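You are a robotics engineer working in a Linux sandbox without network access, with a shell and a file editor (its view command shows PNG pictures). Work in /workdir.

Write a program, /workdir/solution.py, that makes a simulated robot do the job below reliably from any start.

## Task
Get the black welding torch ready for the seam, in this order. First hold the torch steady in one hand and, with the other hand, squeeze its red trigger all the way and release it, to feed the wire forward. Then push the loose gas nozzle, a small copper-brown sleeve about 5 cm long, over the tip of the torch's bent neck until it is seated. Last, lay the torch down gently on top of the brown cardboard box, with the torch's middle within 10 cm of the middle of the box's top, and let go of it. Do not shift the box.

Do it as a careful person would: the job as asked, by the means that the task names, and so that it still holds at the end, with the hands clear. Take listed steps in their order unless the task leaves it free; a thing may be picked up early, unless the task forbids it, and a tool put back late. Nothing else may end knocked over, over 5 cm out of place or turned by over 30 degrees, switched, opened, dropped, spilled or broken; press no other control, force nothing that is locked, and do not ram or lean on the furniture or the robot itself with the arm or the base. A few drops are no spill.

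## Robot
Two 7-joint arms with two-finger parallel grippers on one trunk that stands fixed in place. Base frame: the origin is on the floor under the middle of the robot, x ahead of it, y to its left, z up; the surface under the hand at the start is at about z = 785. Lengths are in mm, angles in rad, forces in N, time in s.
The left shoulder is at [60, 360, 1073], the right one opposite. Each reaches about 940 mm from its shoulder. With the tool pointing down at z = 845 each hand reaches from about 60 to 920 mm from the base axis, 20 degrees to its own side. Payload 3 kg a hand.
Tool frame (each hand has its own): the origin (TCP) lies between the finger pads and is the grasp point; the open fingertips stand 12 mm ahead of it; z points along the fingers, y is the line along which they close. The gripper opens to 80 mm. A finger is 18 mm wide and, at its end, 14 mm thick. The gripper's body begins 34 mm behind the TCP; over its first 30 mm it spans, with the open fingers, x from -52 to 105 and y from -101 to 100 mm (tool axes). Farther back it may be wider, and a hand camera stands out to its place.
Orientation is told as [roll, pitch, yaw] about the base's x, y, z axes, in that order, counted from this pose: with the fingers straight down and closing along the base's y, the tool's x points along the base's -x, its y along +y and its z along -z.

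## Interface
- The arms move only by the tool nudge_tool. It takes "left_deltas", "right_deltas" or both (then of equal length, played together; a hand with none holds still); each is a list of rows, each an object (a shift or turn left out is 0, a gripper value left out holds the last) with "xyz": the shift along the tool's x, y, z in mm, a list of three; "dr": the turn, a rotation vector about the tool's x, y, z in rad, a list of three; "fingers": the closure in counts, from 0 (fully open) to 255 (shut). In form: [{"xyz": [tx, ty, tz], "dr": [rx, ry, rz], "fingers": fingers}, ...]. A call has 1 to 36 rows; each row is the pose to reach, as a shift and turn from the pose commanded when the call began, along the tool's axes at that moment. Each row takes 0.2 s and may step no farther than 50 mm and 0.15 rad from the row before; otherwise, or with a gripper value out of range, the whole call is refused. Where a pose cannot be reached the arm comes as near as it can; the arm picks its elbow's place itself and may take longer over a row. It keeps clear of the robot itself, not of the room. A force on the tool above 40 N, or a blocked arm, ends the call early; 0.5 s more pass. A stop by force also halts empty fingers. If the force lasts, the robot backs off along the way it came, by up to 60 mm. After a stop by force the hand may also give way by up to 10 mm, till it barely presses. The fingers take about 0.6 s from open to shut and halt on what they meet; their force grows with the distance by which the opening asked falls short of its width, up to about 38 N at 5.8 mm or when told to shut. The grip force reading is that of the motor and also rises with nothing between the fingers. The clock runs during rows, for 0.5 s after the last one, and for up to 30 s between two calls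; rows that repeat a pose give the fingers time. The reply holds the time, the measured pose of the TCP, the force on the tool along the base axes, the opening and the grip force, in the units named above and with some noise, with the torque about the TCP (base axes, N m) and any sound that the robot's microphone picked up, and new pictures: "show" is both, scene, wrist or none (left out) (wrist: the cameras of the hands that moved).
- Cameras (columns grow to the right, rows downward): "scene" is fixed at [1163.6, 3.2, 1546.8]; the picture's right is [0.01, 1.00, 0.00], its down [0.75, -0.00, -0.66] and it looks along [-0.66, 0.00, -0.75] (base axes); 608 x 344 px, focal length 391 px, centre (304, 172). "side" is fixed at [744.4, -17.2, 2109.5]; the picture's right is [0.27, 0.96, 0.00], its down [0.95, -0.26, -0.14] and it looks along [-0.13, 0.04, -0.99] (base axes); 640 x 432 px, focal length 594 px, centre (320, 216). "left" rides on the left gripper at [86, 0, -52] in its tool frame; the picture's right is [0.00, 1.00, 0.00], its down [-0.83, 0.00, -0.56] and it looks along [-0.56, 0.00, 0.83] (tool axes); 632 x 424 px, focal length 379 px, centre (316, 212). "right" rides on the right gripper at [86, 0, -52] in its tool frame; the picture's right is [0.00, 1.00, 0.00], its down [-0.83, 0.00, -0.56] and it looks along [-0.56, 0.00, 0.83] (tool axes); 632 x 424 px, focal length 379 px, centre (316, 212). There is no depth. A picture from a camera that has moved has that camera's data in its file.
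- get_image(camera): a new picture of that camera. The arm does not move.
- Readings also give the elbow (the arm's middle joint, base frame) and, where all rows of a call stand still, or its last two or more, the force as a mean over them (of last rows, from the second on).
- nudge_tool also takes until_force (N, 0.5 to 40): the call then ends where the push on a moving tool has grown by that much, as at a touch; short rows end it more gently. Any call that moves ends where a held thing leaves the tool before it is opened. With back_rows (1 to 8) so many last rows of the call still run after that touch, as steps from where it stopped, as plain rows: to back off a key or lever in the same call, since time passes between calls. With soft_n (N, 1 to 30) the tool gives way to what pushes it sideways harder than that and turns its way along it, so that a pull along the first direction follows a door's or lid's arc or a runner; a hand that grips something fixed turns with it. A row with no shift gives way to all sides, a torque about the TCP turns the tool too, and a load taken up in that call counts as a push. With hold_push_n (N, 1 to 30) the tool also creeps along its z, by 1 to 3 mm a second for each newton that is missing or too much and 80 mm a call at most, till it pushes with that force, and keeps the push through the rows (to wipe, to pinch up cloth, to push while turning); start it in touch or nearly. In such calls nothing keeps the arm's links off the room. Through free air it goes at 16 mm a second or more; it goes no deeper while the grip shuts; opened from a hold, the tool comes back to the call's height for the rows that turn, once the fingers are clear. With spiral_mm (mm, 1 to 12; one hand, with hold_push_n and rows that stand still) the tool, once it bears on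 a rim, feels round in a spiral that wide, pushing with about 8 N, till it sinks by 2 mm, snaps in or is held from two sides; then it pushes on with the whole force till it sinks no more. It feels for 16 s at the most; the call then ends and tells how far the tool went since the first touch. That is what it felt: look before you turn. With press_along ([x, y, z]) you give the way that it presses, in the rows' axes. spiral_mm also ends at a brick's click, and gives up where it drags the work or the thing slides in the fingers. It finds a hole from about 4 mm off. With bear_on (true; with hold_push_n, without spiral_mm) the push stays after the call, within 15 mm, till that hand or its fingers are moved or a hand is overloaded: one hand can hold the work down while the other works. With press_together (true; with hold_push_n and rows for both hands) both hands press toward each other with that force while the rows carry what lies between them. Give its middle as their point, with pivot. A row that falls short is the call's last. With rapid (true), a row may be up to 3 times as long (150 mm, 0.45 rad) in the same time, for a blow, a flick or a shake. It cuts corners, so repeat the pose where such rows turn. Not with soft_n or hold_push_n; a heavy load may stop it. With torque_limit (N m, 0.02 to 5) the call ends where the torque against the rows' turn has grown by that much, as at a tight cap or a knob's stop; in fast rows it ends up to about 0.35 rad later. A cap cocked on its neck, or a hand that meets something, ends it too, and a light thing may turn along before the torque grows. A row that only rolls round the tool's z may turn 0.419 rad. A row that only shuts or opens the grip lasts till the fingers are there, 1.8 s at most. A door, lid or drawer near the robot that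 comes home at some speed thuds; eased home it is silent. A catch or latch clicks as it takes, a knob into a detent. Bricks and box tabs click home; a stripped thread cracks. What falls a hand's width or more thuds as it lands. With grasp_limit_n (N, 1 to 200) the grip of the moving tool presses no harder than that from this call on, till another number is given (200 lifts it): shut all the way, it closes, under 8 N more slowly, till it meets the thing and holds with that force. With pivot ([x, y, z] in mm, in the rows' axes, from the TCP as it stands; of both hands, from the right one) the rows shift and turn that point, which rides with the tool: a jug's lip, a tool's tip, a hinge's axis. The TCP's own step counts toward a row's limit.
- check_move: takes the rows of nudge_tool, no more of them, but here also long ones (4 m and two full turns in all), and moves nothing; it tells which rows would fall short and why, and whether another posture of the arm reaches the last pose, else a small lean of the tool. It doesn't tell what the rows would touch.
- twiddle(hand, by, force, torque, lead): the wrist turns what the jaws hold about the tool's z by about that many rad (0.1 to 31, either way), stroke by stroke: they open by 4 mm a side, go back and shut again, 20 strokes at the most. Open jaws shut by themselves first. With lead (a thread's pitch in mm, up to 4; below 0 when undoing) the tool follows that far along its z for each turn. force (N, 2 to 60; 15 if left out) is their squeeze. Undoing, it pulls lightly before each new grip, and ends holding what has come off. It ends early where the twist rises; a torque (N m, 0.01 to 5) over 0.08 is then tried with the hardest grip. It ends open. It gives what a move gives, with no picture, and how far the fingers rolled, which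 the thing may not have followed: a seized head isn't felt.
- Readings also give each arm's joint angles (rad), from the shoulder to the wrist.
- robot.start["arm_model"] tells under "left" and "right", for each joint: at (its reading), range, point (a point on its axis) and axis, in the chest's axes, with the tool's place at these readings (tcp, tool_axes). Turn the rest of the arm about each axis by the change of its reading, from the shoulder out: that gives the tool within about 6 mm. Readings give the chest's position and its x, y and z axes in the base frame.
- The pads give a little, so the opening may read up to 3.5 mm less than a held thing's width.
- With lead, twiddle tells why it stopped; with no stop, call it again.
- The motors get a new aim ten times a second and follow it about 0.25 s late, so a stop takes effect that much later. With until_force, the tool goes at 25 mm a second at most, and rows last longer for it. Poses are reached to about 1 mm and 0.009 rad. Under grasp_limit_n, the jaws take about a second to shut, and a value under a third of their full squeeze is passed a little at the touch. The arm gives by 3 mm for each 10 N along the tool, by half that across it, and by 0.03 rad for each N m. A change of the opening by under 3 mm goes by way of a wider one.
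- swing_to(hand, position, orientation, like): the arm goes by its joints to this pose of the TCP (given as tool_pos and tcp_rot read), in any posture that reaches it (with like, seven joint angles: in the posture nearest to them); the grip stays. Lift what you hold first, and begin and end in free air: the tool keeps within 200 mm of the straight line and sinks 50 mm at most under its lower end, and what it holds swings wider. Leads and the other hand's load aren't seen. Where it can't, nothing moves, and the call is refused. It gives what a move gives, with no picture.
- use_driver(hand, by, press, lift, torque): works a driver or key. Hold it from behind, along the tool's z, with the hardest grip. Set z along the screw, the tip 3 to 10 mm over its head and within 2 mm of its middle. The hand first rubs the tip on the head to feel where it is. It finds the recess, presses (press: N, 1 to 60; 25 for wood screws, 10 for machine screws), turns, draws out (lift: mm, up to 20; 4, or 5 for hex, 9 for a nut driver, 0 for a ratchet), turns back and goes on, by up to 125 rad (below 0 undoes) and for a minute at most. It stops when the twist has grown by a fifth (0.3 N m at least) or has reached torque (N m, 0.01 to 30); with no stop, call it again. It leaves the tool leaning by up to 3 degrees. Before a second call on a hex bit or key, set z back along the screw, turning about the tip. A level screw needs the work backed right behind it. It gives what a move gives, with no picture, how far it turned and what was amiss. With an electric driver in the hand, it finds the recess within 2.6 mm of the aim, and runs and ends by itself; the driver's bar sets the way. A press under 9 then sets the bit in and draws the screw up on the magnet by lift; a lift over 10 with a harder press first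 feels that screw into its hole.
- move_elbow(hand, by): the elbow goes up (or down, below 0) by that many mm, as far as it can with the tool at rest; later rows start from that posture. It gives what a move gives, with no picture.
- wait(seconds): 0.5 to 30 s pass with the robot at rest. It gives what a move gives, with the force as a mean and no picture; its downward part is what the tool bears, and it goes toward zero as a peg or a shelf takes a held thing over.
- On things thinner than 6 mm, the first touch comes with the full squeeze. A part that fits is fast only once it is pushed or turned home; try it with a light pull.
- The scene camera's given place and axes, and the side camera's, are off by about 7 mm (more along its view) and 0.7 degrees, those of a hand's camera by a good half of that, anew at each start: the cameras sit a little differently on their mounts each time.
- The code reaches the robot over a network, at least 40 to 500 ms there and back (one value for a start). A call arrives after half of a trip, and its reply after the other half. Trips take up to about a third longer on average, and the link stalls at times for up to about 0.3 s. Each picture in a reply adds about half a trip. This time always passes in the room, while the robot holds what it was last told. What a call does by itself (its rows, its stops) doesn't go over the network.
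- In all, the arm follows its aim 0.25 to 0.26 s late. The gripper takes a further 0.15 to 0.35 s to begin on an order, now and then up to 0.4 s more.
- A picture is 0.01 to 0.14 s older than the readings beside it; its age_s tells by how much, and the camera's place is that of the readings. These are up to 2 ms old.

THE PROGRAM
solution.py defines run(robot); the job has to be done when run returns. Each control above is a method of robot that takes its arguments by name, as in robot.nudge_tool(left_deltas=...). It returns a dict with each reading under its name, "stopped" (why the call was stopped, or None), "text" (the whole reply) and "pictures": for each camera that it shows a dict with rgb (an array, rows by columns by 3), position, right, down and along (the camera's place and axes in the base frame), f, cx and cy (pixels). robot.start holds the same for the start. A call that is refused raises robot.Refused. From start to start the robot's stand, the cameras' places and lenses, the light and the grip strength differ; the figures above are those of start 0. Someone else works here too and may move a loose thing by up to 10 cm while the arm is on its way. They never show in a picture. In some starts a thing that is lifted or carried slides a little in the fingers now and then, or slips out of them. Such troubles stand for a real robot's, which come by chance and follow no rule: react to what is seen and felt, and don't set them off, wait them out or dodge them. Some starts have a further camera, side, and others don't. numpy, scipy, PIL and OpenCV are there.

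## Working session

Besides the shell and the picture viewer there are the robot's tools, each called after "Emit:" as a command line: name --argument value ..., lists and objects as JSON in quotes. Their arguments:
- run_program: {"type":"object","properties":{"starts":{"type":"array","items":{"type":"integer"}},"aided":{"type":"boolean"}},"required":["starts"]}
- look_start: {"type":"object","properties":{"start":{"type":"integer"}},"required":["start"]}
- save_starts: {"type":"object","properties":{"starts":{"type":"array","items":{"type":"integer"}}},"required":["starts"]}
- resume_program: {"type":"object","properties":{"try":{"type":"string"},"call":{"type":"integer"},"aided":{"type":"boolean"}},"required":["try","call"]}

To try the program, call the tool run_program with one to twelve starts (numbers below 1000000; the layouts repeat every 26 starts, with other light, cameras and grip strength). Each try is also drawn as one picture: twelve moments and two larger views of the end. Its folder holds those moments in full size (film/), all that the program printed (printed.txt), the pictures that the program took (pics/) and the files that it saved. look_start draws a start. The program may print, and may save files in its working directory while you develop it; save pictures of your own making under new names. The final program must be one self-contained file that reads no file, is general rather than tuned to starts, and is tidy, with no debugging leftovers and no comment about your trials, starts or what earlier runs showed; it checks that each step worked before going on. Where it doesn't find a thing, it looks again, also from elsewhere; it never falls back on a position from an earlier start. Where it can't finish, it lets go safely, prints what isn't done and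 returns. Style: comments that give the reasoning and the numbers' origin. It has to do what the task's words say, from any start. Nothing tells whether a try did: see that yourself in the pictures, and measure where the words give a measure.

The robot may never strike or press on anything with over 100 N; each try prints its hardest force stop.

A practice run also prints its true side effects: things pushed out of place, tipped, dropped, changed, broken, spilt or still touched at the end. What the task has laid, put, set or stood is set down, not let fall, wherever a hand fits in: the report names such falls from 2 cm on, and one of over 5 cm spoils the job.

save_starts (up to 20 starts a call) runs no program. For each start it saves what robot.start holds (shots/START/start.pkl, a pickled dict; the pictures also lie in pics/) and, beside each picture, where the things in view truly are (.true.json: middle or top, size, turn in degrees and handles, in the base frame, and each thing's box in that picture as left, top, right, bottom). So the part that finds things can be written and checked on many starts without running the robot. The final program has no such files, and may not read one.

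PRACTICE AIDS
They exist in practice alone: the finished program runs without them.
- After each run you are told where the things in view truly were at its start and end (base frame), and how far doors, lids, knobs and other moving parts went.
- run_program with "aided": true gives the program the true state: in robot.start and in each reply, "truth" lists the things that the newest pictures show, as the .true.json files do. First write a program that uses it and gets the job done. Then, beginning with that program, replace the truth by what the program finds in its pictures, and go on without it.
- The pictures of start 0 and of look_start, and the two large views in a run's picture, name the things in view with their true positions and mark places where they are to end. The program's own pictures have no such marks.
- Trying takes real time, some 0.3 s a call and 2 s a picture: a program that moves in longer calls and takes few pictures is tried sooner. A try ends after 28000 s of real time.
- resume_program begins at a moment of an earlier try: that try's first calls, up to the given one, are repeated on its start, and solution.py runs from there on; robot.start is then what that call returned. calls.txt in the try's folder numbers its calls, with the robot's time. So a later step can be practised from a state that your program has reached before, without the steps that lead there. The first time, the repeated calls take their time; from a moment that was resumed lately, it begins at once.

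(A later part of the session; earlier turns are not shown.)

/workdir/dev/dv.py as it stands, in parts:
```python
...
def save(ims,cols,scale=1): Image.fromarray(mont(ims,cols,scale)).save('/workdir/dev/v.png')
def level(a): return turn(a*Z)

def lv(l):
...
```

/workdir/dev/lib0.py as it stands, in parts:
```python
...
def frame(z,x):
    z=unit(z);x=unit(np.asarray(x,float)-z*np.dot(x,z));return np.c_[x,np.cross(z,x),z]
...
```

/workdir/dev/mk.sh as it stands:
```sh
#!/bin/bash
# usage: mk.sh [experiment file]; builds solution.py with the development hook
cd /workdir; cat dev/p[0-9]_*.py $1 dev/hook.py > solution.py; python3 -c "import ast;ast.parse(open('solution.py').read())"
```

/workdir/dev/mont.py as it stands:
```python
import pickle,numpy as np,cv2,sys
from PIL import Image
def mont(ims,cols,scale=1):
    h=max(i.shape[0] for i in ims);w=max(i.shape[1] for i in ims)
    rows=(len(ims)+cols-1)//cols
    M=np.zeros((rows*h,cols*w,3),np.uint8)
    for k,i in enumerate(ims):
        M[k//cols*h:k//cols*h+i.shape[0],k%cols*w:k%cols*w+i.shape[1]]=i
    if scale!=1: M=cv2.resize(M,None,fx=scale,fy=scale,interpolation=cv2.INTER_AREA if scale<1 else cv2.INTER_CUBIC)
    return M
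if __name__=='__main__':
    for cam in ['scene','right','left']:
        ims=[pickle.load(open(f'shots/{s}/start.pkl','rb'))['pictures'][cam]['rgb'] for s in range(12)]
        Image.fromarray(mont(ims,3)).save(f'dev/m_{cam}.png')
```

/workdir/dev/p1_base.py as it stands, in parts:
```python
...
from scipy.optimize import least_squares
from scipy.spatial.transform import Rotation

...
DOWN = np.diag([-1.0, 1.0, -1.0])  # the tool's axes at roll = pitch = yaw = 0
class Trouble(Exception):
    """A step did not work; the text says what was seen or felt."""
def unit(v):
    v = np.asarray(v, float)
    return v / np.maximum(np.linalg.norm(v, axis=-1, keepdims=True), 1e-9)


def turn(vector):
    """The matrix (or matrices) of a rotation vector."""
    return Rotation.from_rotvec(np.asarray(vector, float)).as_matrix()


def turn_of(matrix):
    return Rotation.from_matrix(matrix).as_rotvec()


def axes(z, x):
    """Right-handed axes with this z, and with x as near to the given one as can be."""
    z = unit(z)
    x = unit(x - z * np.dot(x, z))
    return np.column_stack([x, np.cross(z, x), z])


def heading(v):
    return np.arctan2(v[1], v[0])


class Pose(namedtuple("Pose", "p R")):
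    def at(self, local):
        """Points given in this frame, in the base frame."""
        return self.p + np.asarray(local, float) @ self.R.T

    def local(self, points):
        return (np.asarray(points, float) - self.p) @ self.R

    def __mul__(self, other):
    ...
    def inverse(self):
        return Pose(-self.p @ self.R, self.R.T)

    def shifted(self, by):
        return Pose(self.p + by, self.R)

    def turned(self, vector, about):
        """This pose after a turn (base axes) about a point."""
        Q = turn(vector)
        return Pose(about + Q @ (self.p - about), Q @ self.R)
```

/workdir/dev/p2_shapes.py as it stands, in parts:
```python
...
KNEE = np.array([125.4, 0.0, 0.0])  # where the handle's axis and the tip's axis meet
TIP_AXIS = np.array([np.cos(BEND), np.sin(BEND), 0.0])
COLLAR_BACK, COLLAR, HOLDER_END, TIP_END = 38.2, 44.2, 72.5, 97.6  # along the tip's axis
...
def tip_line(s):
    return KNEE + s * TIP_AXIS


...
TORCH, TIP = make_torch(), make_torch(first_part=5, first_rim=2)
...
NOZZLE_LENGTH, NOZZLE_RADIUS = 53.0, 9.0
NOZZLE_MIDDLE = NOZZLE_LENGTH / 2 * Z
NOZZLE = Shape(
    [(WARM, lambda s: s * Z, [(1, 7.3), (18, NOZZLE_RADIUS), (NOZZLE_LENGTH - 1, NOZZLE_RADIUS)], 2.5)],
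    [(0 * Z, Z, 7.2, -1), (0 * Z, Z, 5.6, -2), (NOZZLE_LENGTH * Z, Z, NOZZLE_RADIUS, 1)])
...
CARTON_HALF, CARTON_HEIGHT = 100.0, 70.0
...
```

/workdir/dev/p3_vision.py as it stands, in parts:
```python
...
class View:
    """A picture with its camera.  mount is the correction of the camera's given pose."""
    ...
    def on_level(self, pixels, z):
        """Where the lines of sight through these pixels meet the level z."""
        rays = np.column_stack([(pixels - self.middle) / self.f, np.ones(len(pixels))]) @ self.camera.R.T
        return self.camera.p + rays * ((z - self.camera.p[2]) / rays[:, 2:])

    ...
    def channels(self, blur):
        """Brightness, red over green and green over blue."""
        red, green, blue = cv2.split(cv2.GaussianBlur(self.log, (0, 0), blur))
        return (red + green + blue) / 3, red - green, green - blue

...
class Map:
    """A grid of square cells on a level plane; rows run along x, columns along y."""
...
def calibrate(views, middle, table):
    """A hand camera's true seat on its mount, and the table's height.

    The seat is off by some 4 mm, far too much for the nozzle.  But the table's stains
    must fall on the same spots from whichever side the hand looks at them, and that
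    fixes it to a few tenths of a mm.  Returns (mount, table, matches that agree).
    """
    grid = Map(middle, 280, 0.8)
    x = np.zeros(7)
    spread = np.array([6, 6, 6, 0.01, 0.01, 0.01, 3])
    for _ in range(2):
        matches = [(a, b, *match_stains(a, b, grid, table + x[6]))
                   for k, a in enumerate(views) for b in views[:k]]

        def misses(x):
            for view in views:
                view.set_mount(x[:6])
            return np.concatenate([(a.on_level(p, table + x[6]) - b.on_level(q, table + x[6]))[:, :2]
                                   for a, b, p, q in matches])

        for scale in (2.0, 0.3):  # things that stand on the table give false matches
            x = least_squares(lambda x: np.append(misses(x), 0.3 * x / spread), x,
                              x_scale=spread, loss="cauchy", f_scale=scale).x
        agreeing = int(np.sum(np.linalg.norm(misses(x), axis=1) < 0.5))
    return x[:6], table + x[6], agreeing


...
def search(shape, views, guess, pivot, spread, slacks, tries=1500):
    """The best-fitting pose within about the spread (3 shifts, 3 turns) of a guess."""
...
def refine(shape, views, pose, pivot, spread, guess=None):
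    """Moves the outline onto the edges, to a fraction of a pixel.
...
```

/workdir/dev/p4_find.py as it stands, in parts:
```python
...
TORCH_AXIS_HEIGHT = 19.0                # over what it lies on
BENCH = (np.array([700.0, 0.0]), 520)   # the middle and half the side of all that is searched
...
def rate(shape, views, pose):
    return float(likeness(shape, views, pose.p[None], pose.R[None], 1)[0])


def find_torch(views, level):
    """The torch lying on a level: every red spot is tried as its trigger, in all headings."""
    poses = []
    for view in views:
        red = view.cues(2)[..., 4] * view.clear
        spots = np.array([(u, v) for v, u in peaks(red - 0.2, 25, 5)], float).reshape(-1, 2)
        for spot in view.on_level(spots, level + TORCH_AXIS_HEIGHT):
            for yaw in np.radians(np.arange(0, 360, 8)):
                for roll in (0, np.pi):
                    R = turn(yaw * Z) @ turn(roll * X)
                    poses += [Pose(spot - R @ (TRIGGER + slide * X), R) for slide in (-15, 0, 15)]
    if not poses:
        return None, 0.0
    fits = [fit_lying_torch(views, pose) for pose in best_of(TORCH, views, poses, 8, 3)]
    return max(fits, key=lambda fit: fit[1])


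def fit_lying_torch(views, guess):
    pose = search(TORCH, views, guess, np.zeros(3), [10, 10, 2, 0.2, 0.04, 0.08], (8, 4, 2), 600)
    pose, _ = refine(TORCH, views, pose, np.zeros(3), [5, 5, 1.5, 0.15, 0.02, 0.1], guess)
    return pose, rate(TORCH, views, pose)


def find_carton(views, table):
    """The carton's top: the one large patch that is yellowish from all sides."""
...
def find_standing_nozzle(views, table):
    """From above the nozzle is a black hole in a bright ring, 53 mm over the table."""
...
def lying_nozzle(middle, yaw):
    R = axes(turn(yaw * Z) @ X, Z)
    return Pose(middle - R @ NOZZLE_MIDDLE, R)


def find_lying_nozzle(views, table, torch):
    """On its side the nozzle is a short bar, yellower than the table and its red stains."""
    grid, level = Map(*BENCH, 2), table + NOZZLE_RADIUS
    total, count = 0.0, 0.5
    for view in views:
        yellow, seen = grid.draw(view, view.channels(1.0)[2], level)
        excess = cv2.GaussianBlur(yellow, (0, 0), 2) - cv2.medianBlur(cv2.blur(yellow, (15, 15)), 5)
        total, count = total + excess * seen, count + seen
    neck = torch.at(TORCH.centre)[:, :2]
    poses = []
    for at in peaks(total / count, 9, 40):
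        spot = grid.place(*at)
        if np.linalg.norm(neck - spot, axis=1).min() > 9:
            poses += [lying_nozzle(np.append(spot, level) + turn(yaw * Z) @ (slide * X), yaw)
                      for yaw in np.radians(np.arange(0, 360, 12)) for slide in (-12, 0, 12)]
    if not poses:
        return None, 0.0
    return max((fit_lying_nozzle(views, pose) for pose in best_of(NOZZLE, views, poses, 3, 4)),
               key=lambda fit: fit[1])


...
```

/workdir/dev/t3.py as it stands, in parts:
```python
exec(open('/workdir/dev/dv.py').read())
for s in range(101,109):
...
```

```bash
cd /workdir; python3 - <<'EOF'
import re
s=open('dev/p3_vision.py').read()
s=s.replace("fixes it to a few tenths of a mm.  Returns (mount, table, matches that agree).","fixes it to a few tenths of a mm.  Returns (mount, table, the spots that agree).")
s=s.replace("""        agreeing = int(np.sum(np.linalg.norm(misses(x), axis=1) < 0.5))
    return x[:6], table + x[6], agreeing
""","""        agreeing = np.linalg.norm(misses(x), axis=1) < 0.5
    spots = np.concatenate([a.on_level(p, table + x[6]) for a, _, p, _ in matches])
    return x[:6], table + x[6], spots[agreeing]
""")
open('dev/p3_vision.py','w').write(s)
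s=open('dev/p1_base.py').read()
s=s.replace("""def heading(v):
    return np.arctan2(v[1], v[0])
""","""def heading(v):
    return np.arctan2(v[1], v[0])


def level(angle):
    \"\"\"The level direction with this heading.\"\"\"
    return np.array([np.cos(angle), np.sin(angle), 0.0])


def wrap(angle):
    return (angle + np.pi) % (2 * np.pi) - np.pi
""")
s=s.replace("from scipy.spatial.transform import Rotation","from scipy.spatial.distance import cdist\nfrom scipy.spatial.transform import Rotation")
open('dev/p1_base.py','w').write(s)
s=open('dev/p4_find.py').read()
s=s.replace("def find_torch(views, level):","def find_torch(views, ground):").replace("view.on_level(spots, level + TORCH_AXIS_HEIGHT)","view.on_level(spots, ground + TORCH_AXIS_HEIGHT)")
s=s.replace("grid, level = Map(*BENCH, 2), table + NOZZLE_RADIUS","grid, height = Map(*BENCH, 2), table + NOZZLE_RADIUS").replace("view.channels(1.0)[2], level)","view.channels(1.0)[2], height)").replace("np.append(spot, level) + turn(yaw * Z) @ (slide * X)","np.append(spot, height) + slide * level(yaw)").replace("R = axes(turn(yaw * Z) @ X, Z)","R = axes(level(yaw), Z)")
open('dev/p4_find.py','w').write(s)
s=open('dev/dv.py').read()
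s=s.replace("def level(a): return turn(a*Z)\n","")
open('dev/dv.py','w').write(s)
EOF
cat > dev/p5_hand.py <<'EOF'
# ----------------------------------------------------------------------------- the hands

CAMERA_AT = np.array([86.4, 0.0, -51.8])      # a hand's camera, in its tool frame
CAMERA_ALONG = np.array([-0.563, 0.0, 0.827])
OPEN, SHUT = 0, 255


def box_points(low, high):
    lines = [np.linspace(a, b, 2 + int((b - a) / 12)) for a, b in zip(low, high)]
    return np.stack(np.meshgrid(*lines), -1).reshape(-1, 3)


# The hand without its fingers, in the tool frame: the gripper's body, the lug opposite
# the camera, the camera and the wrist.  The task gives the extents, pictures the rest.
HAND_BODY = np.vstack([
    box_points([-26, -101, -100], [26, 101, -34]),
    box_points([-52, -17, -72], [-22, 17, -34]),
    CAMERA_AT + box_points([-16, -18, -22], [16, 18, 4]) @ axes(CAMERA_ALONG, X).T,
    [55 * level(angle) - back * Z for back in range(110, 250, 20) for angle in np.radians(range(0, 360, 15))]])


def finger_corners(width):
    """The corners of the two fingers, which thicken toward the body, with 2 mm to spare."""
    return np.array([[[x, side * (width / 2 + y), z] for x in (-11, 11)
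                      for y, z in ((-2, 14), (16, 14), (-2, -34), (32, -34))] for side in (1, -1)])


def finger_points(width):
    one = box_points([-9, width / 2, -34], [9, width / 2 + 14, 12])
    return np.vstack([one, one * [1, -1, 1]])


def closure(width):
    """The fingers' counts for an opening; 80 mm are 255 counts."""
    return int(np.clip(round(255 * (1 - width / 80)), OPEN, SHUT))


def tool_axes(yaw, pitch=0.0, roll=0.0):
    """A positive pitch raises the camera's side of the hand."""
    return turn(yaw * Z) @ turn(pitch * Y) @ turn(roll * X) @ DOWN


def yaw_and_lean(R):
    """Splits tool axes into a turn about the vertical and a lean in the turned frame."""
    _, _, z, w = Rotation.from_matrix(R @ DOWN).as_quat()
    yaw = 2 * np.arctan2(z, w)
    return yaw, turn_of(turn(-yaw * Z) @ R @ DOWN)


def aim_camera(target, distance, R):
    """The tool's pose that has the target in the middle of the hand camera's picture."""
    return Pose(np.asarray(target, float) - R @ (CAMERA_AT + distance * CAMERA_ALONG), R)


class Hand:
    """One arm with its gripper and camera.  Both hands share the dict of latest readings."""

    def __init__(self, robot, readings, name, side, least_yaw):
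        self.robot, self.readings, self.name, self.side = robot, readings, name, side
        self.least_yaw = least_yaw  # the wrist's range: from here on for one full turn
        self.yaw = wrap(yaw_and_lean(self.pose.R)[0])
        self.park = Pose(np.array([480.0, 380.0 * side, 1100.0]), DOWN)
        self.mount = np.zeros(6)
        self.taken_at = None  # the tool's pose where it took what it holds

    def reading(self, what):
        return self.readings[f"{self.name}_{what}"]

    @property
    def pose(self):
        R = Rotation.from_euler("xyz", self.reading("tcp_rot")).as_matrix() @ DOWN
        return Pose(np.array(self.reading("tool_pos"), float), R)

    @property
    def width(self):
        return self.reading("gripper_width")

    def play(self, rows, **options):
        """One call of nudge_tool.  Returns why it stopped early, or None."""
        reply = self.robot.nudge_tool(**{f"{self.name}_deltas": rows}, **options)
        self.readings.update(reply)
        self.yaw += wrap(yaw_and_lean(self.pose.R)[0] - self.yaw)
        return reply["stopped"]

    def way(self, goal):
        """The pose at each share of the way to a goal, and the angle turned on it.

        Yaw and lean change evenly, each by itself, so that a level gripper stays level,
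        and a large yaw goes the way round that the wrist allows.
        """
        start = self.pose
        (_, lean), (goal_yaw, goal_lean) = yaw_and_lean(start.R), yaw_and_lean(goal.R)
        yaw, by = self.yaw, wrap(goal_yaw - self.yaw)
        if abs(by) > 0.6:
            by = self.least_yaw + (goal_yaw - self.least_yaw) % (2 * np.pi) - yaw

        def pose_at(share):
            R = turn((yaw + share * by) * Z) @ turn(lean + share * (goal_lean - lean)) @ DOWN
            return Pose(start.p + share * (goal.p - start.p), R)

        turns = [turn_of(pose_at(share).R.T @ pose_at(share + 0.1).R) for share in (0, 0.45, 0.9)]
        return pose_at, 10 * np.linalg.norm(turns, axis=1).max()

    def move(self, goal, step=40, swing=0.12, fingers=None, **options):
        """Goes straight to a pose, step mm and swing rad a row.  Returns why it stopped, or None."""
        pose_at, angle = self.way(goal)
        length = max(np.linalg.norm(goal.p - self.pose.p) / step, angle / swing, 0.1)
        legs = int(np.ceil(length / 24))  # no call then turns by as much as half a turn
        count = int(np.ceil(length / legs)) + (length > 1)
        strides = np.minimum(np.minimum(np.arange(count) + 1, count - np.arange(count)), 2)  # soft at both ends
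        shares = np.append(np.cumsum(strides) / strides.sum(), 1)
        for leg in range(legs):
            ways = [pose_at(leg / legs).inverse() * pose_at((leg + share) / legs) for share in shares]
            rows = [{"xyz": way.p.tolist(), "dr": turn_of(way.R).tolist()} for way in ways]
            if fingers is not None:
                rows = [dict(row, fingers=fingers) for row in rows]
            stopped = self.play(rows, **options)
            if stopped or self.gap(pose_at((leg + 1) / legs)) > 25:
                return stopped
        return None

    def gap(self, goal):
        """How far the tool is from a pose; a turn counts by its way at 100 mm."""
        way = self.pose.inverse() * goal
        return np.linalg.norm(way.p) + 100 * np.linalg.norm(turn_of(way.R))

    def go(self, goal, within=15.0, **options):
        """Like move, but it must arrive.  Long moves end 1 to 3 mm off; short ones mend that."""
        for _ in range(3):
            stopped = self.move(goal, **options)
            if stopped:
                raise Trouble(f"the {self.name} hand stopped: {stopped}")
            if self.gap(goal) < within:
                return
        if self.gap(goal) > max(within, 5):
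            raise Trouble(f"the {self.name} hand does not reach {goal.p.round()}")

    def grip(self, fingers):
        self.play([{"fingers": fingers}] * 2)
        return self.width

    def force(self):
        """The force on the tool at rest, as a mean."""
        self.play([{}] * 4)
        return np.array(self.reading("mean force"), float)

    def look(self, pose=None, **options):
        """A picture with the arm at rest, so that its age of up to 0.14 s does no harm."""
        if pose is not None:
            self.go(pose, **options)
        self.play([{}] * 2, show="wrist")
        return View(self.readings["pictures"][self.name], self.mount, self.pose.at(finger_corners(self.width)))


EOF
cat > dev/p6_job.py <<'EOF'
# ------------------------------------------------------------------------------- the job

TABLE = 785.0  # the task's figure; the survey measures it
# Where each hand surveys the bench, and from where: distance, yaw, pitch, roll, and the
# shift of the aim.  The wide spread of yaws and tilts is what pins down a camera's seat.
SURVEY_MIDDLE = {"left": np.array([600.0, 190.0, TABLE]), "right": np.array([560.0, -110.0, TABLE])}
SURVEY_VIEWS = [(400, 0.0, 0.55, 0.0, 0, 0), (288, -1.29, -0.2, 0.2, 60, -80),
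                (286, 1.3, -0.2, -0.19, 31, 80), (398, -0.64, 0.7, 0.45, -60, -78)]
SWEEP = [(580, 160), (760, 160), (580, -80), (760, -80), (580, 380), (760, 380)]  # y to the hand's own side

BALANCE = -62.0               # the torch balances here on its x, with the cable hanging from it
SQUEEZE_AT = np.array([-28.0, 6.0, 0.0])  # far from the trigger's hinge, midway across handle and trigger
SQUEEZED = 45.0               # handle and trigger measure 47.5 mm, and 43 with the trigger at its stop
TRIGGER_PLACE = np.array([590.0, -80.0, 165.0])  # both level hands reach here, and clear the table
TRIGGER_HEADING = np.radians(155)
NOZZLE_GRIP = 18.0            # from the narrow end, where the taper ends


def over(direction, camera):
    """Tool axes for a grasp from above across a rod, with the camera toward one end."""
    return axes(direction * direction[2] - Z, camera * direction)


def lying_torch(point, at, angle, face):
    """The level torch with this heading that has a point of its own frame at a place."""
    R = axes(face * Z, level(angle))
    return Pose(at - R @ point, R)


class Job:
    def __init__(self, robot):
        readings = dict(robot.start)
        self.left = Hand(robot, readings, "left", 1, np.radians(-200))
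        self.right = Hand(robot, readings, "right", -1, np.radians(-115))
        self.table = self.edge = None
        self.torch = self.nozzle = self.carton = None  # their poses, where last seen

    # ---- looking

    def survey(self):
        """Calibrates both hand cameras, and finds the table's height and its near edge."""
        self.park()
        found = []
        for hand, count in ((self.left, 4), (self.right, 3)):
            middle, side = SURVEY_MIDDLE[hand.name], hand.side
            views = [hand.look(aim_camera(middle + [dx, dy * side, 0], distance, tool_axes(yaw * side, pitch, roll * side)))
                     for distance, yaw, pitch, roll, dx, dy in SURVEY_VIEWS[:count]]
            hand.mount, table, spots = calibrate(views, middle, TABLE)
            say('mount', hand.mount * [1, 1, 1, 1000, 1000, 1000], table, len(spots))
            if len(spots) < 150:
                raise Trouble(f"the {hand.name} camera finds too little on the table to go by")
            found.append((table, np.sort(spots[:, 0])[2]))
            if hand is self.left:
                self.nozzle, sure = find_standing_nozzle(views, table)
                say('nozzle', self.nozzle and self.nozzle.p, sure)
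                hand.go(hand.park)
        self.table, self.edge = np.mean(found, 0)
        self.torch, sure = find_torch(views, self.table)
        say('torch', self.torch.p, eul(self.torch.R), sure, 'edge', self.edge)

    def seek(self, hand, what, find, least, near, distance=330):
        """Looks where a thing was last seen, then all over the bench, two views at a time."""
        spots = [] if near is None else [near[:2]]
        for x, y in spots + [(x, y * hand.side) for x, y in SWEEP]:
            views = [hand.look(aim_camera([x, y, self.table], distance, tool_axes(yaw, pitch)))
                     for yaw, pitch in ((-0.5, 0.35), (0.5, 0.0))]
            pose, sure = find(views)
            say('seek', what, pose and pose.p, pose and eul(pose.R), sure)
            if sure >= least:
                return pose
            distance = 380
        raise Trouble(f"the {what} is not to be seen")

    def seek_carton(self):
        self.carton = self.seek(self.right, "carton", lambda views: find_carton(views, self.table), 0.45,
                                self.carton and self.carton.p, 400)

    def seek_torch(self):
        self.torch = self.seek(self.right, "torch", lambda views: find_torch(views, self.table), 0.48,
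                               self.torch and self.torch.p)

    def seek_nozzle(self):
        def find(views):
            standing = find_standing_nozzle(views, self.table)
            return standing if standing[1] > 0.8 else max(
                standing, find_lying_nozzle(views, self.table, self.torch), key=lambda fit: fit[1])

        self.nozzle = self.seek(self.left, "nozzle", find, 0.68, self.nozzle and self.nozzle.p, 260)

    def measure_held_torch(self, guess, views):
        """The torch can turn in the fingers, mostly about the line along which they close."""
        grip = guess.local(self.right.pose.p)
        pose = search(TORCH, views, guess, grip, [8, 1.5, 3, 0.08, 0.15, 0.02], (8, 4, 2))
        pose, _ = refine(TORCH, views, pose, grip, [8, 2, 3, 0.1, 0.15, 0.03])
        sure = rate(TORCH, views, pose)
        d = guess.inverse() * pose
        say('held', d.at(grip) - grip, eul(d.R), sure)
        if sure < 0.42:
            raise Trouble("the torch is not to be seen in the hand")
        return pose

    # ---- keeping clear

    def room(self, points, *things):
        """The least distance of points from the carton and from things given as (shape, pose)."""
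        beyond = abs(self.carton.local(points) + CARTON_HEIGHT / 2 * Z) - [CARTON_HALF, CARTON_HALF, CARTON_HEIGHT / 2]
        gaps = [np.linalg.norm(np.maximum(beyond, 0), axis=1) + np.minimum(beyond.max(1), 0)]
        gaps += [cdist(points, pose.at(shape.centre)) - shape.radius for shape, pose in things if pose]
        return min(gap.min() for gap in gaps)

    def park(self):
        for hand in sorted((self.left, self.right), key=lambda hand: -hand.pose.p[2]):
            hand.go(hand.park, fingers=OPEN)

    # ---- taking and putting down

    def take(self, hand, grasp, opening, widths, what):
        """From just over a grasp: down with a light touch, and shut on a thing of known width."""
        hand.go(grasp.shifted(-22 * grasp.R[:, 2]), step=15, fingers=closure(opening), within=1.5, until_force=8)
        if hand.move(grasp, step=5, until_force=6) and hand.gap(grasp) > 4:
            raise Trouble(f"the {hand.name} hand met something on its way to the {what}")
        if not widths[0] < hand.grip(SHUT) < widths[1]:
            raise Trouble(f"the {hand.name} hand shut to {hand.width} mm, which is not the {what}")
        hand.taken_at = hand.pose

    def release(self, hand, by=16, rise=110):
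        hand.grip(closure(hand.width + by))
        hand.taken_at = None
        hand.go(hand.pose.shifted(-30 * hand.pose.R[:, 2]), step=10)
        hand.go(hand.pose.shifted((rise - 30) * Z), step=30)

    def touch_down(self, hand, goal):
        """Lowers what a hand holds till it rests, which should be at the goal."""
        hand.go(goal.shifted(12 * Z), step=10, within=3, until_force=8)
        hand.move(goal.shifted(-8 * Z), step=2, until_force=5)
        say('touch', hand.pose.p[2] - goal.p[2])

    def let_go(self):
        """Puts back whatever the hands hold, and takes them out of the way."""
        for hand in (self.left, self.right):
            if hand.taken_at and hand.width > 5:
                place = hand.taken_at
                hand.move(Pose(np.append(place.p[:2], max(place.p[2], hand.pose.p[2])), place.R), step=15, swing=0.08)
                hand.move(place.shifted(-2 * Z), step=5, until_force=6)
            if hand.pose.p[2] < (self.table or TABLE) + 200:
                self.release(hand)
            hand.taken_at = None
            hand.go(hand.park, fingers=OPEN)

    def handle_grasp(self, camera):
        """At the balance, leaning no more than it takes to keep the gripper off the carton."""
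        along, options = self.torch.R[:, 0], []
        for lean in np.radians(np.arange(-20, 21, 4)):
            grasp = Pose(self.torch.at(BALANCE * X), turn(lean * along) @ over(along, camera))
            lowest = grasp.at(finger_points(50))[:, 2].min()
            grasp = grasp.shifted(max(self.table + 3 - lowest, 0) * Z)
            room = self.room(grasp.at(np.vstack([HAND_BODY, finger_points(50)])), (NOZZLE, self.nozzle))
            options.append((min(room, 8) - 10 * abs(lean), room, grasp))
        _, room, grasp = max(options, key=lambda option: option[0])
        say('handle grasp', grasp.p, eul(grasp.R @ DOWN), room)
        if room < 1:
            raise Trouble("there is no room for the hand at the torch's handle")
        return grasp

    def check_torch(self, view):
        """A last look before a grasp: someone may have moved the torch meanwhile."""
        pose, sure = fit_lying_torch([view], self.torch)
        off = np.linalg.norm(pose.p - self.torch.p)
        say('check', self.torch.local(pose.p), eul(self.torch.R.T @ pose.R), sure)
        if sure < 0.42 or off > 8:
            raise Trouble("the torch is no longer where it was")

    def take_handle(self, camera):
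        """Returns the torch's pose in the tool's frame."""
        grasp = self.handle_grasp(camera)
        self.check_torch(self.right.look(grasp.shifted(-100 * grasp.R[:, 2]), fingers=OPEN))
        self.take(self.right, grasp, 50, (31, 39), "handle")
        return self.right.pose.inverse() * self.torch

    # ---- first step: the trigger

    def feed_wire(self):
        left, right = self.left, self.right
        self.seek_carton()
        self.seek_torch()
        held = self.take_handle(camera=1)
        face = np.sign(self.torch.R[2, 2])
        # Rolled on its side, the torch lets the hands face each other, 34 mm apart.
        place = TRIGGER_PLACE + self.table * Z
        right.go(right.pose.shifted((place[2] - right.pose.p[2]) * Z), step=15)
        along = level(TRIGGER_HEADING)
        upright = lying_torch(held.inverse().p, place, TRIGGER_HEADING, face) * held.inverse()
        right.go(upright, step=20, swing=0.08)
        rolled = upright.turned(-np.pi / 2 * along, place)
        right.go(rolled.turned(max(np.arcsin(rolled.R[2, 2]), 0) * along, place), swing=0.08)
        say('joints', right.reading('joint angles'))

        def facing(torch):
            return axes(face * torch.R[:, 2], torch.R[:, 0])

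        torch = right.pose * held
        views = [left.look(aim_camera(torch.at([10, 20, 0]), 300, turn(tilt * along) @ facing(torch)))
                 for tilt in (-0.7, 0.0)]
        torch = self.measure_held_torch(torch, views)
        held = right.pose.inverse() * torch
        if not -85 < held.inverse().p[0] < -53:
            raise Trouble("the torch has slid along the fingers")
        grasp = Pose(torch.at(SQUEEZE_AT), facing(torch))
        left.go(grasp.shifted(-50 * grasp.R[:, 2]), step=25, within=3)
        left.go(grasp, step=6, within=4, until_force=6)
        say('joints', left.reading('joint angles'))
        left.look()
        width = left.grip(SHUT)
        left.grip(OPEN)
        left.go(grasp.shifted(-90 * grasp.R[:, 2]), step=20)
        if not 39 < width < SQUEEZED:
            raise Trouble(f"the fingers shut to {width} mm, so the trigger was not at its stop")
        left.look(aim_camera(torch.at(tip_line(TIP_END)), 160, facing(torch)))
        left.go(aim_camera(torch.at([10, 20, 0]), 300, turn(-0.7 * along) @ facing(torch)))
        left.go(left.park)
        right.go(lying_torch(held.inverse().p, place, TRIGGER_HEADING, face) * held.inverse(), swing=0.08)
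        self.lay_out(held, face)

    def work_pose(self, held, face):
        """Where to lay the torch for the nozzle: its tip toward the left arm, with room for both hands."""
        options = []
        for angle in np.radians((80, 90, 100) if face > 0 else (130, 140, 150)):
            for x in self.edge + np.arange(70, 180, 15):
                for y in self.torch.at(BALANCE * X)[1] + np.arange(-150, 151, 30):
                    torch = lying_torch(BALANCE * X, np.array([x, y, self.table + TORCH_AXIS_HEIGHT]), angle, face)
                    cost = (abs(y - self.torch.at(BALANCE * X)[1]) + 2 * (self.edge - torch.at(tip_line(TIP_END))[0]))
                    options.append((cost, torch))
        for _, torch in sorted(options, key=lambda option: option[0]):
            hands = np.vstack([(torch * held.inverse()).at(HAND_BODY), self.neck_grasp(torch, 80).at(HAND_BODY)])
            if self.room(hands) > 10 and self.room(torch.at(TORCH.centre), (NOZZLE, self.nozzle)) > 45:
                return torch
        raise Trouble("there is no room to lay the torch")

    def lay_torch(self, held, goal):
        """Carries the torch over the goal, sees how it now sits in the hand, and sets it down level."""
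        left, right = self.left, self.right
        above = (goal * held.inverse()).shifted(60 * Z)
        right.go(above.shifted(max(right.pose.p[2] - above.p[2], 0) * Z), step=20, swing=0.08)
        right.go(above, step=15)
        torch = right.pose * held
        views = [left.look(aim_camera(torch.at([70, 20, 0]), 330, tool_axes(yaw, pitch)))
                 for yaw, pitch in ((-0.9, -0.2), (-1.7, -0.35))]
        held = right.pose.inverse() * self.measure_held_torch(torch, views)
        left.go(left.park)
        self.touch_down(right, goal * held.inverse())
        self.torch = right.pose * held
        self.release(right)

    def lay_out(self, held, face):
        goal = self.work_pose(held, face)
        say('work pose', goal.at(BALANCE * X), eul(goal.R))
        self.lay_torch(held, goal)

    # ---- second step: the nozzle

    def neck_grasp(self, torch, at):
        return Pose(torch.at(at * X), over(torch.R[:, 0], -1))

    def nozzle_grasp(self):
        """A grasp that lets the hand later push the nozzle on level, close over the table.

        The fingers slant to the nozzle's axis, with the camera on the mouth's side: by 30
        degrees if it stands; by 57 if it lies, which is all that the table allows.
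        """
        nozzle, mouth = self.nozzle, self.nozzle.R[:, 2]
        if mouth[2] < -0.9:
            options = [Pose(nozzle.at(NOZZLE_GRIP * Z), tool_axes(yaw, np.radians(-30)))
                       for yaw in np.radians([30, 0, -30, 60, -60, -90, -120, -150, -180])]
        else:
            place = np.append(nozzle.at(NOZZLE_GRIP * Z)[:2], self.table + 16.5)
            options = [Pose(place, tool_axes(heading(-mouth), np.radians(33)))]
        rooms = [self.room(grasp.at(np.vstack([HAND_BODY, finger_points(40)])), (TORCH, self.torch)) for grasp in options]
        say('nozzle rooms', np.round(rooms))
        best = int(np.argmax(np.minimum(rooms, 15)))
        if rooms[best] < 1:
            raise Trouble("there is no room for the hand at the nozzle")
        return options[best]

    def take_nozzle(self):
        """Returns the nozzle's pose in the tool's frame."""
        left = self.left
        grasp = self.nozzle_grasp()
        standing = self.nozzle.R[2, 2] < -0.9
        left.go(grasp.shifted(130 * Z), fingers=closure(60))
        view = left.look(grasp.shifted(-60 * grasp.R[:, 2]), step=20)
        say('joints', left.reading('joint angles'))
        spread = [3, 3, 0.3, 0.003, 0.003, 0.003] if standing else [0.3, 3, 3, 0.05, 0.005, 0.001]
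        pose, sure = refine(NOZZLE, [view], self.nozzle, NOZZLE_MIDDLE, spread)
        say('nozzle check', pose.p - self.nozzle.p, sure)
        if sure < 0.6:
            raise Trouble("the nozzle is no longer where it was")
        grasp, self.nozzle = grasp.shifted(pose.at(NOZZLE_GRIP * Z) - self.nozzle.at(NOZZLE_GRIP * Z)), pose
        self.take(left, grasp, 40, (14.5, 20), "nozzle")
        held = left.pose.inverse() * self.nozzle
        # The fingers centre the nozzle and lay its axis along their pads.
        mouth = unit(held.R[:, 2] * [1, 0, 1])
        return Pose(held.at(NOZZLE_GRIP * Z) * [1, 0, 1] - NOZZLE_GRIP * mouth, axes(mouth, X))

    def measure_held_nozzle(self, held, view):
        guess = self.left.pose * held
        pose = search(NOZZLE, [view], guess, NOZZLE_GRIP * Z, [1.5, 0.2, 3, 0.005, 0.05, 0.001], (2, 1), 400)
        pose, sure = refine(NOZZLE, [view], pose, NOZZLE_GRIP * Z, [1, 0.3, 3, 0.01, 0.03, 0.001], guess)
        new = self.left.pose.inverse() * pose
        say('held nozzle', held.local(new.at(53 * Z)) - 53 * Z, eul(held.R.T @ new.R), sure)
        if sure < 0.5:
            raise Trouble("the nozzle is not to be seen in the hand")
        return new

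    @staticmethod
    def on_tip(torch, held, s):
        """The left tool's pose that has the nozzle on the tip's axis, with its mouth at s."""
        nozzle = Pose(torch.at(tip_line(s + NOZZLE_LENGTH)), axes(-torch.R @ TIP_AXIS, Z))
        return nozzle * held.inverse()

    def raise_neck(self, at):
        """Takes the torch by the neck, near the tip that is to bear the push, and lifts that tip.

        Returns the torch's pose in the tool's frame.
        """
        right = self.right
        grasp = self.neck_grasp(self.torch, at)
        self.check_torch(right.look(grasp.shifted(100 * Z), fingers=OPEN))
        self.take(right, grasp, 36, (10.5, 16), "neck")
        held = right.pose.inverse() * self.torch
        right.go(self.raised(self.torch) * held.inverse(), step=6, swing=0.04, within=3)
        return held

    @staticmethod
    def raised(torch):
        """The handle's rear stays on the table; 5 degrees put the tip 45 mm over it."""
        rear = -125 * X
        flat = lying_torch(rear, torch.at(rear), heading(torch.R[:, 0]), np.sign(torch.R[2, 2]))
        return flat.turned(np.radians(5) * np.cross(flat.R[:, 0], Z), torch.at(rear))

    def fit_nozzle(self):
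        left, right = self.left, self.right
        self.seek_torch()
        right.go(right.park)
        self.seek_nozzle()
        held = self.take_nozzle()
        held = self.measure_held_nozzle(held, left.look())
        torch = self.raised(self.torch)
        outward = unit(np.cross(torch.R @ TIP_AXIS, Z)) * np.sign(torch.R[2, 2])
        waiting = self.on_tip(torch, held, 115).shifted(55 * outward + 20 * Z)
        high = np.append(left.pose.p[:2], self.table + 75)
        left.go(Pose(high, left.pose.R), step=10)
        left.go(Pose(high, tool_axes(left.yaw)), swing=0.08)
        left.go(Pose(np.append(waiting.p[:2], high[2]), tool_axes(np.radians(70), 0.2)), step=15, swing=0.08)
        say('joints', left.reading('joint angles'))
        left.go(waiting, step=15, swing=0.08)
        say('joints', left.reading('joint angles'))
        neck = self.raise_neck(85 if held.R[2, 2] > 0.7 else 70)
        right.go(right.pose, within=3)
        torch = right.pose * neck
        views = [left.look()] + [left.look(self.on_tip(torch, held, 115).shifted(shift), step=15)
                                 for shift in (-35 * outward + 20 * Z, 0 * Z)]
        held = self.measure_held_nozzle(held, views[-1])
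        pivot = tip_line(70)
        pose = search(TIP, views, torch, pivot, [3, 3, 3, 0.03, 0.02, 0.02], (4, 2))
        pose, sure = refine(TIP, views, pose, pivot, [4, 4, 4, 0.04, 0.03, 0.03], torch)
        say('tip', pose.at(pivot) - torch.at(pivot), eul(torch.R.T @ pose.R), sure)
        if sure < 0.5:
            raise Trouble("the torch's tip is not to be seen")
        torch, neck = pose, right.pose.inverse() * pose
        d = torch.R @ TIP_AXIS
        left.go(self.on_tip(torch, held, 104), step=5, within=1)
        base = left.force()
        for s in (80, 72, 64, 56, 50, 46, 43, 40, 38, 36, 34, 32, 30):
            stopped = left.move(self.on_tip(torch, held, s), step=2, until_force=25)
            F = left.force() - base
            now = right.pose * neck
            say('   s', s, 'at %.1f' % ((now.local((left.pose * held).at(53 * Z)) - KNEE) @ TIP_AXIS), 'push %.1f' % (F @ d), 'side', F - d * (F @ d), left.readings['text'].split('\n')[-1][:200])
            if s in (72, 50, 43, 38, 34): left.look()
            if F @ d > 30 or stopped: break
        left.look()
        left.go(left.pose.shifted(8 * d), step=2); say(left.force() - base)
        left.look()
        left.grip(closure(40))
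        left.taken_at = None
        left.look()
        left.look(left.pose.shifted(50 * d + 15 * Z), step=10)
        left.go(left.pose.shifted(50 * d + 120 * Z), step=30)
        left.go(left.park, fingers=OPEN)
        self.nozzle = None
        right.move(right.taken_at.shifted(2 * Z), step=4, swing=0.04, until_force=6)
        self.release(right)

    # ---- third step: onto the carton

    def lay_on_carton(self):
        right = self.right
        self.seek_carton()
        self.seek_torch()
        held = self.take_handle(camera=-1)
        face = np.sign(self.torch.R[2, 2])
        # The handle's rear and the nozzle's mouth just fit on the top's diagonal, so the
        # torch can neither tip backward under its cable nor roll onto its trigger.
        rear, front = -100 * X, tip_line(50)
        diagonal = heading(self.carton.R[:, 0]) % (np.pi / 2)
        diagonal = (diagonal + np.pi / 4) % (np.pi / 2)
        goal = lying_torch((rear + front) / 2, self.carton.p + TORCH_AXIS_HEIGHT * Z,
                           diagonal - face * heading(front - rear), face)
        right.go(right.pose.shifted((CARTON_HEIGHT + 60) * Z), step=15)
        self.lay_torch(held, goal)
        views = [right.look(aim_camera(self.carton.p, 330, tool_axes(yaw, pitch))) for yaw, pitch in ((0.5, 0.0), (-0.5, 0.2))]
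        pose, sure = find_torch(views, self.carton.p[2])
        say('final', self.carton.local(pose.at([4, 33, 0])), eul(pose.R), sure)
        self.park()


def run(robot):
    job = Job(robot)
    try:
        job.survey()
        job.feed_wire()
        job.fit_nozzle()
        job.lay_on_carton()
    except Trouble as trouble:
        print("Trouble:", trouble)
        job.let_go()
EOF
cat > dev/hook.py <<'EOF'


# ======== development only ========
import pickle as _pk, sys as _sys, time as _time
np.set_printoptions(precision=2, suppress=True, linewidth=170)
LOG = []
_out = open('trace.txt', 'w')
def say(*a):
    print('  #', *[round(x, 2) if isinstance(x, float) else x for x in a], file=_out, flush=True)
def eul(R): return np.degrees(Rotation.from_matrix(R).as_euler('xyz')).round(1)
def _where():
    f = _sys._getframe(2); names = []
    while f and f.f_code.co_name != 'run':
        if f.f_code.co_name not in ('move', 'go', 'play', '_play', '_look', 'look', '<listcomp>'): names.append(f.f_code.co_name)
        f = f.f_back
    return '<'.join(names[:2])
_play0, _look0 = Hand.play, Hand.look
NCALL = [0]
def _play(self, rows, **o):
    st = _play0(self, rows, **o); NCALL[0] += 1; r = self.readings
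    print('%3d %5.1f %s %-22s n%-2d' % (NCALL[0], r['time_s'], self.name[0], _where(), len(rows)), self.pose.p.round(1), np.degrees(self.reading('tcp_rot')).round().astype(int), 'F', self.reading('force'), 'T', self.reading('ft_torque'), 'w', self.width, 'pic' if 'show' in o else '', st or '',
        {k: x for k, x in r.items() if 'sound' in k and x} or '', [l for l in r['text'].split('\n') if 'sound' in l or 'heard' in l or 'spiral' in l or 'short' in l] or '', file=_out, flush=True)
    return st
def _look(self, *a, **k):
    v = _look0(self, *a, **k)
    LOG.append(dict(tag='%d %s' % (NCALL[0], _where()), cam=self.name, pic=v.picture, mount=self.mount, last={k: x for k, x in self.readings.items() if k != 'pictures'}))
    return v
Hand.play, Hand.look = _play, _look
_run0 = run
def run(robot):
    try: _run0(robot)
    finally: _pk.dump(LOG, open('log.pkl', 'wb'))
EOF
dev/mk.sh && echo ok
```

```text
ok
```

```bash
cd /workdir; python3 - <<'EOF'
s=open('dev/p6_job.py').read()
s=s.replace("TRIGGER_PLACE = np.array([590.0, -80.0, 165.0])","TRIGGER_PLACE = np.array([590.0, -80.0, 170.0])")
s=s.replace("""        views = [left.look(aim_camera(torch.at([10, 20, 0]), 300, turn(tilt * along) @ facing(torch)))
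                 for tilt in (-0.7, 0.0)]""","""        views = [left.look(aim_camera(torch.at(10 * X), 300, turn(tilt * along) @ facing(torch)))
                 for tilt in (-0.8, -0.1)]""")
s=s.replace("""        left.look(aim_camera(torch.at(tip_line(TIP_END)), 160, facing(torch)))
        left.go(aim_camera(torch.at([10, 20, 0]), 300, turn(-0.7 * along) @ facing(torch)))
""","""        left.go(aim_camera(torch.at(10 * X), 300, turn(-0.6 * along) @ facing(torch)))
        left.look(aim_camera(torch.at(tip_line(TIP_END)), 190, turn(-0.6 * along) @ facing(torch)))
        left.go(left.pose.shifted(100 * Z))
""")
s=s.replace("""        views = [left.look(aim_camera(torch.at([70, 20, 0]), 330, tool_axes(yaw, pitch)))
                 for yaw, pitch in ((-0.9, -0.2), (-1.7, -0.35))]
""","""        aim = torch.at([70, 20, 0])
        yaw = heading(aim - [300, 500, 0])  # from the left arm's side of the bench
        views = [left.look(aim_camera(aim, 330, tool_axes(yaw + aside, -0.45))) for aside in (0.3, -0.4)]
""")
s=s.replace("        right.go(right.pose, within=3)\n","")
s=s.replace("""        left.go(Pose(high, tool_axes(left.yaw)), swing=0.08)
        left.go(Pose(np.append(waiting.p[:2], high[2]), tool_axes(np.radians(70), 0.2)), step=15, swing=0.08)
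""","""        if left.yaw < np.radians(70):
            left.go(Pose(high, tool_axes(left.yaw)), swing=0.08)
            left.go(Pose(np.append(waiting.p[:2], high[2]), tool_axes(np.radians(70), 0.2)), step=15, swing=0.08)
""")
open('dev/p6_job.py','w').write(s)
EOF
dev/mk.sh
```

```text
(no output)
```

Emit:
run_program --starts '[201]'

```text
start 201: the program ran to its end; ended at 128 s after 52 calls; force stops 0; side effects: torch/cap tipped; picture: runs/017_start201/film.png
truly, at the start (base frame, mm): welding torch middle [531.0, -124.0, 804.0], turned -90.0 degrees; torch trigger middle [552.0, -134.0, 803.0], turned to -0.0 degrees (shut 0.0, open 8.0); wire carton middle [790.0, -60.0, 820.0], turned -90.0 degrees; gas nozzle middle [600.0, 170.0, 811.0], turned -90.0 degrees; angle bracket middle [787.0, -250.0, 804.0], turned -90.0 degrees; fillet base plate middle [770.0, -250.0, 787.0], turned -90.0 degrees; butt joint plate middle [764.0, 190.0, 787.0], turned -90.0 degrees; butt joint plate middle [816.0, 190.0, 787.0], turned -90.0 degrees; near frame rail middle [945.0, -208.0, 869.0], turned -90.0 degrees; box section offcut middle [830.0, 392.0, 812.0], turned 0.0 degrees
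truly, at the end (base frame, mm): welding torch middle [535.0, -123.0, 804.0], turned -90.0 degrees; torch trigger middle [555.0, -132.0, 803.0], turned to -0.0 degrees (shut 0.0, open 8.0); wire carton middle [798.0, -90.0, 820.0], turned -89.0 degrees; gas nozzle middle [623.0, 146.0, 794.0], turned -136.0 degrees; torch cable middle [497.0, -650.0, 778.0]; angle bracket middle [787.0, -255.0, 804.0], turned -89.0 degrees; fillet base plate middle [770.0, -255.0, 787.0], turned -89.0 degrees
truly, parts that move: torch trigger turns from 0 (shut) to 8 (open) degrees: -0 at the start, -0 to -0 on the way, -0 at the end
Trouble: the left hand stopped: stopped in row 2 (left hand): the force on the tool changed by as much as was asked; the commanded pose now lies on the row's line, as far along as the tool got
```

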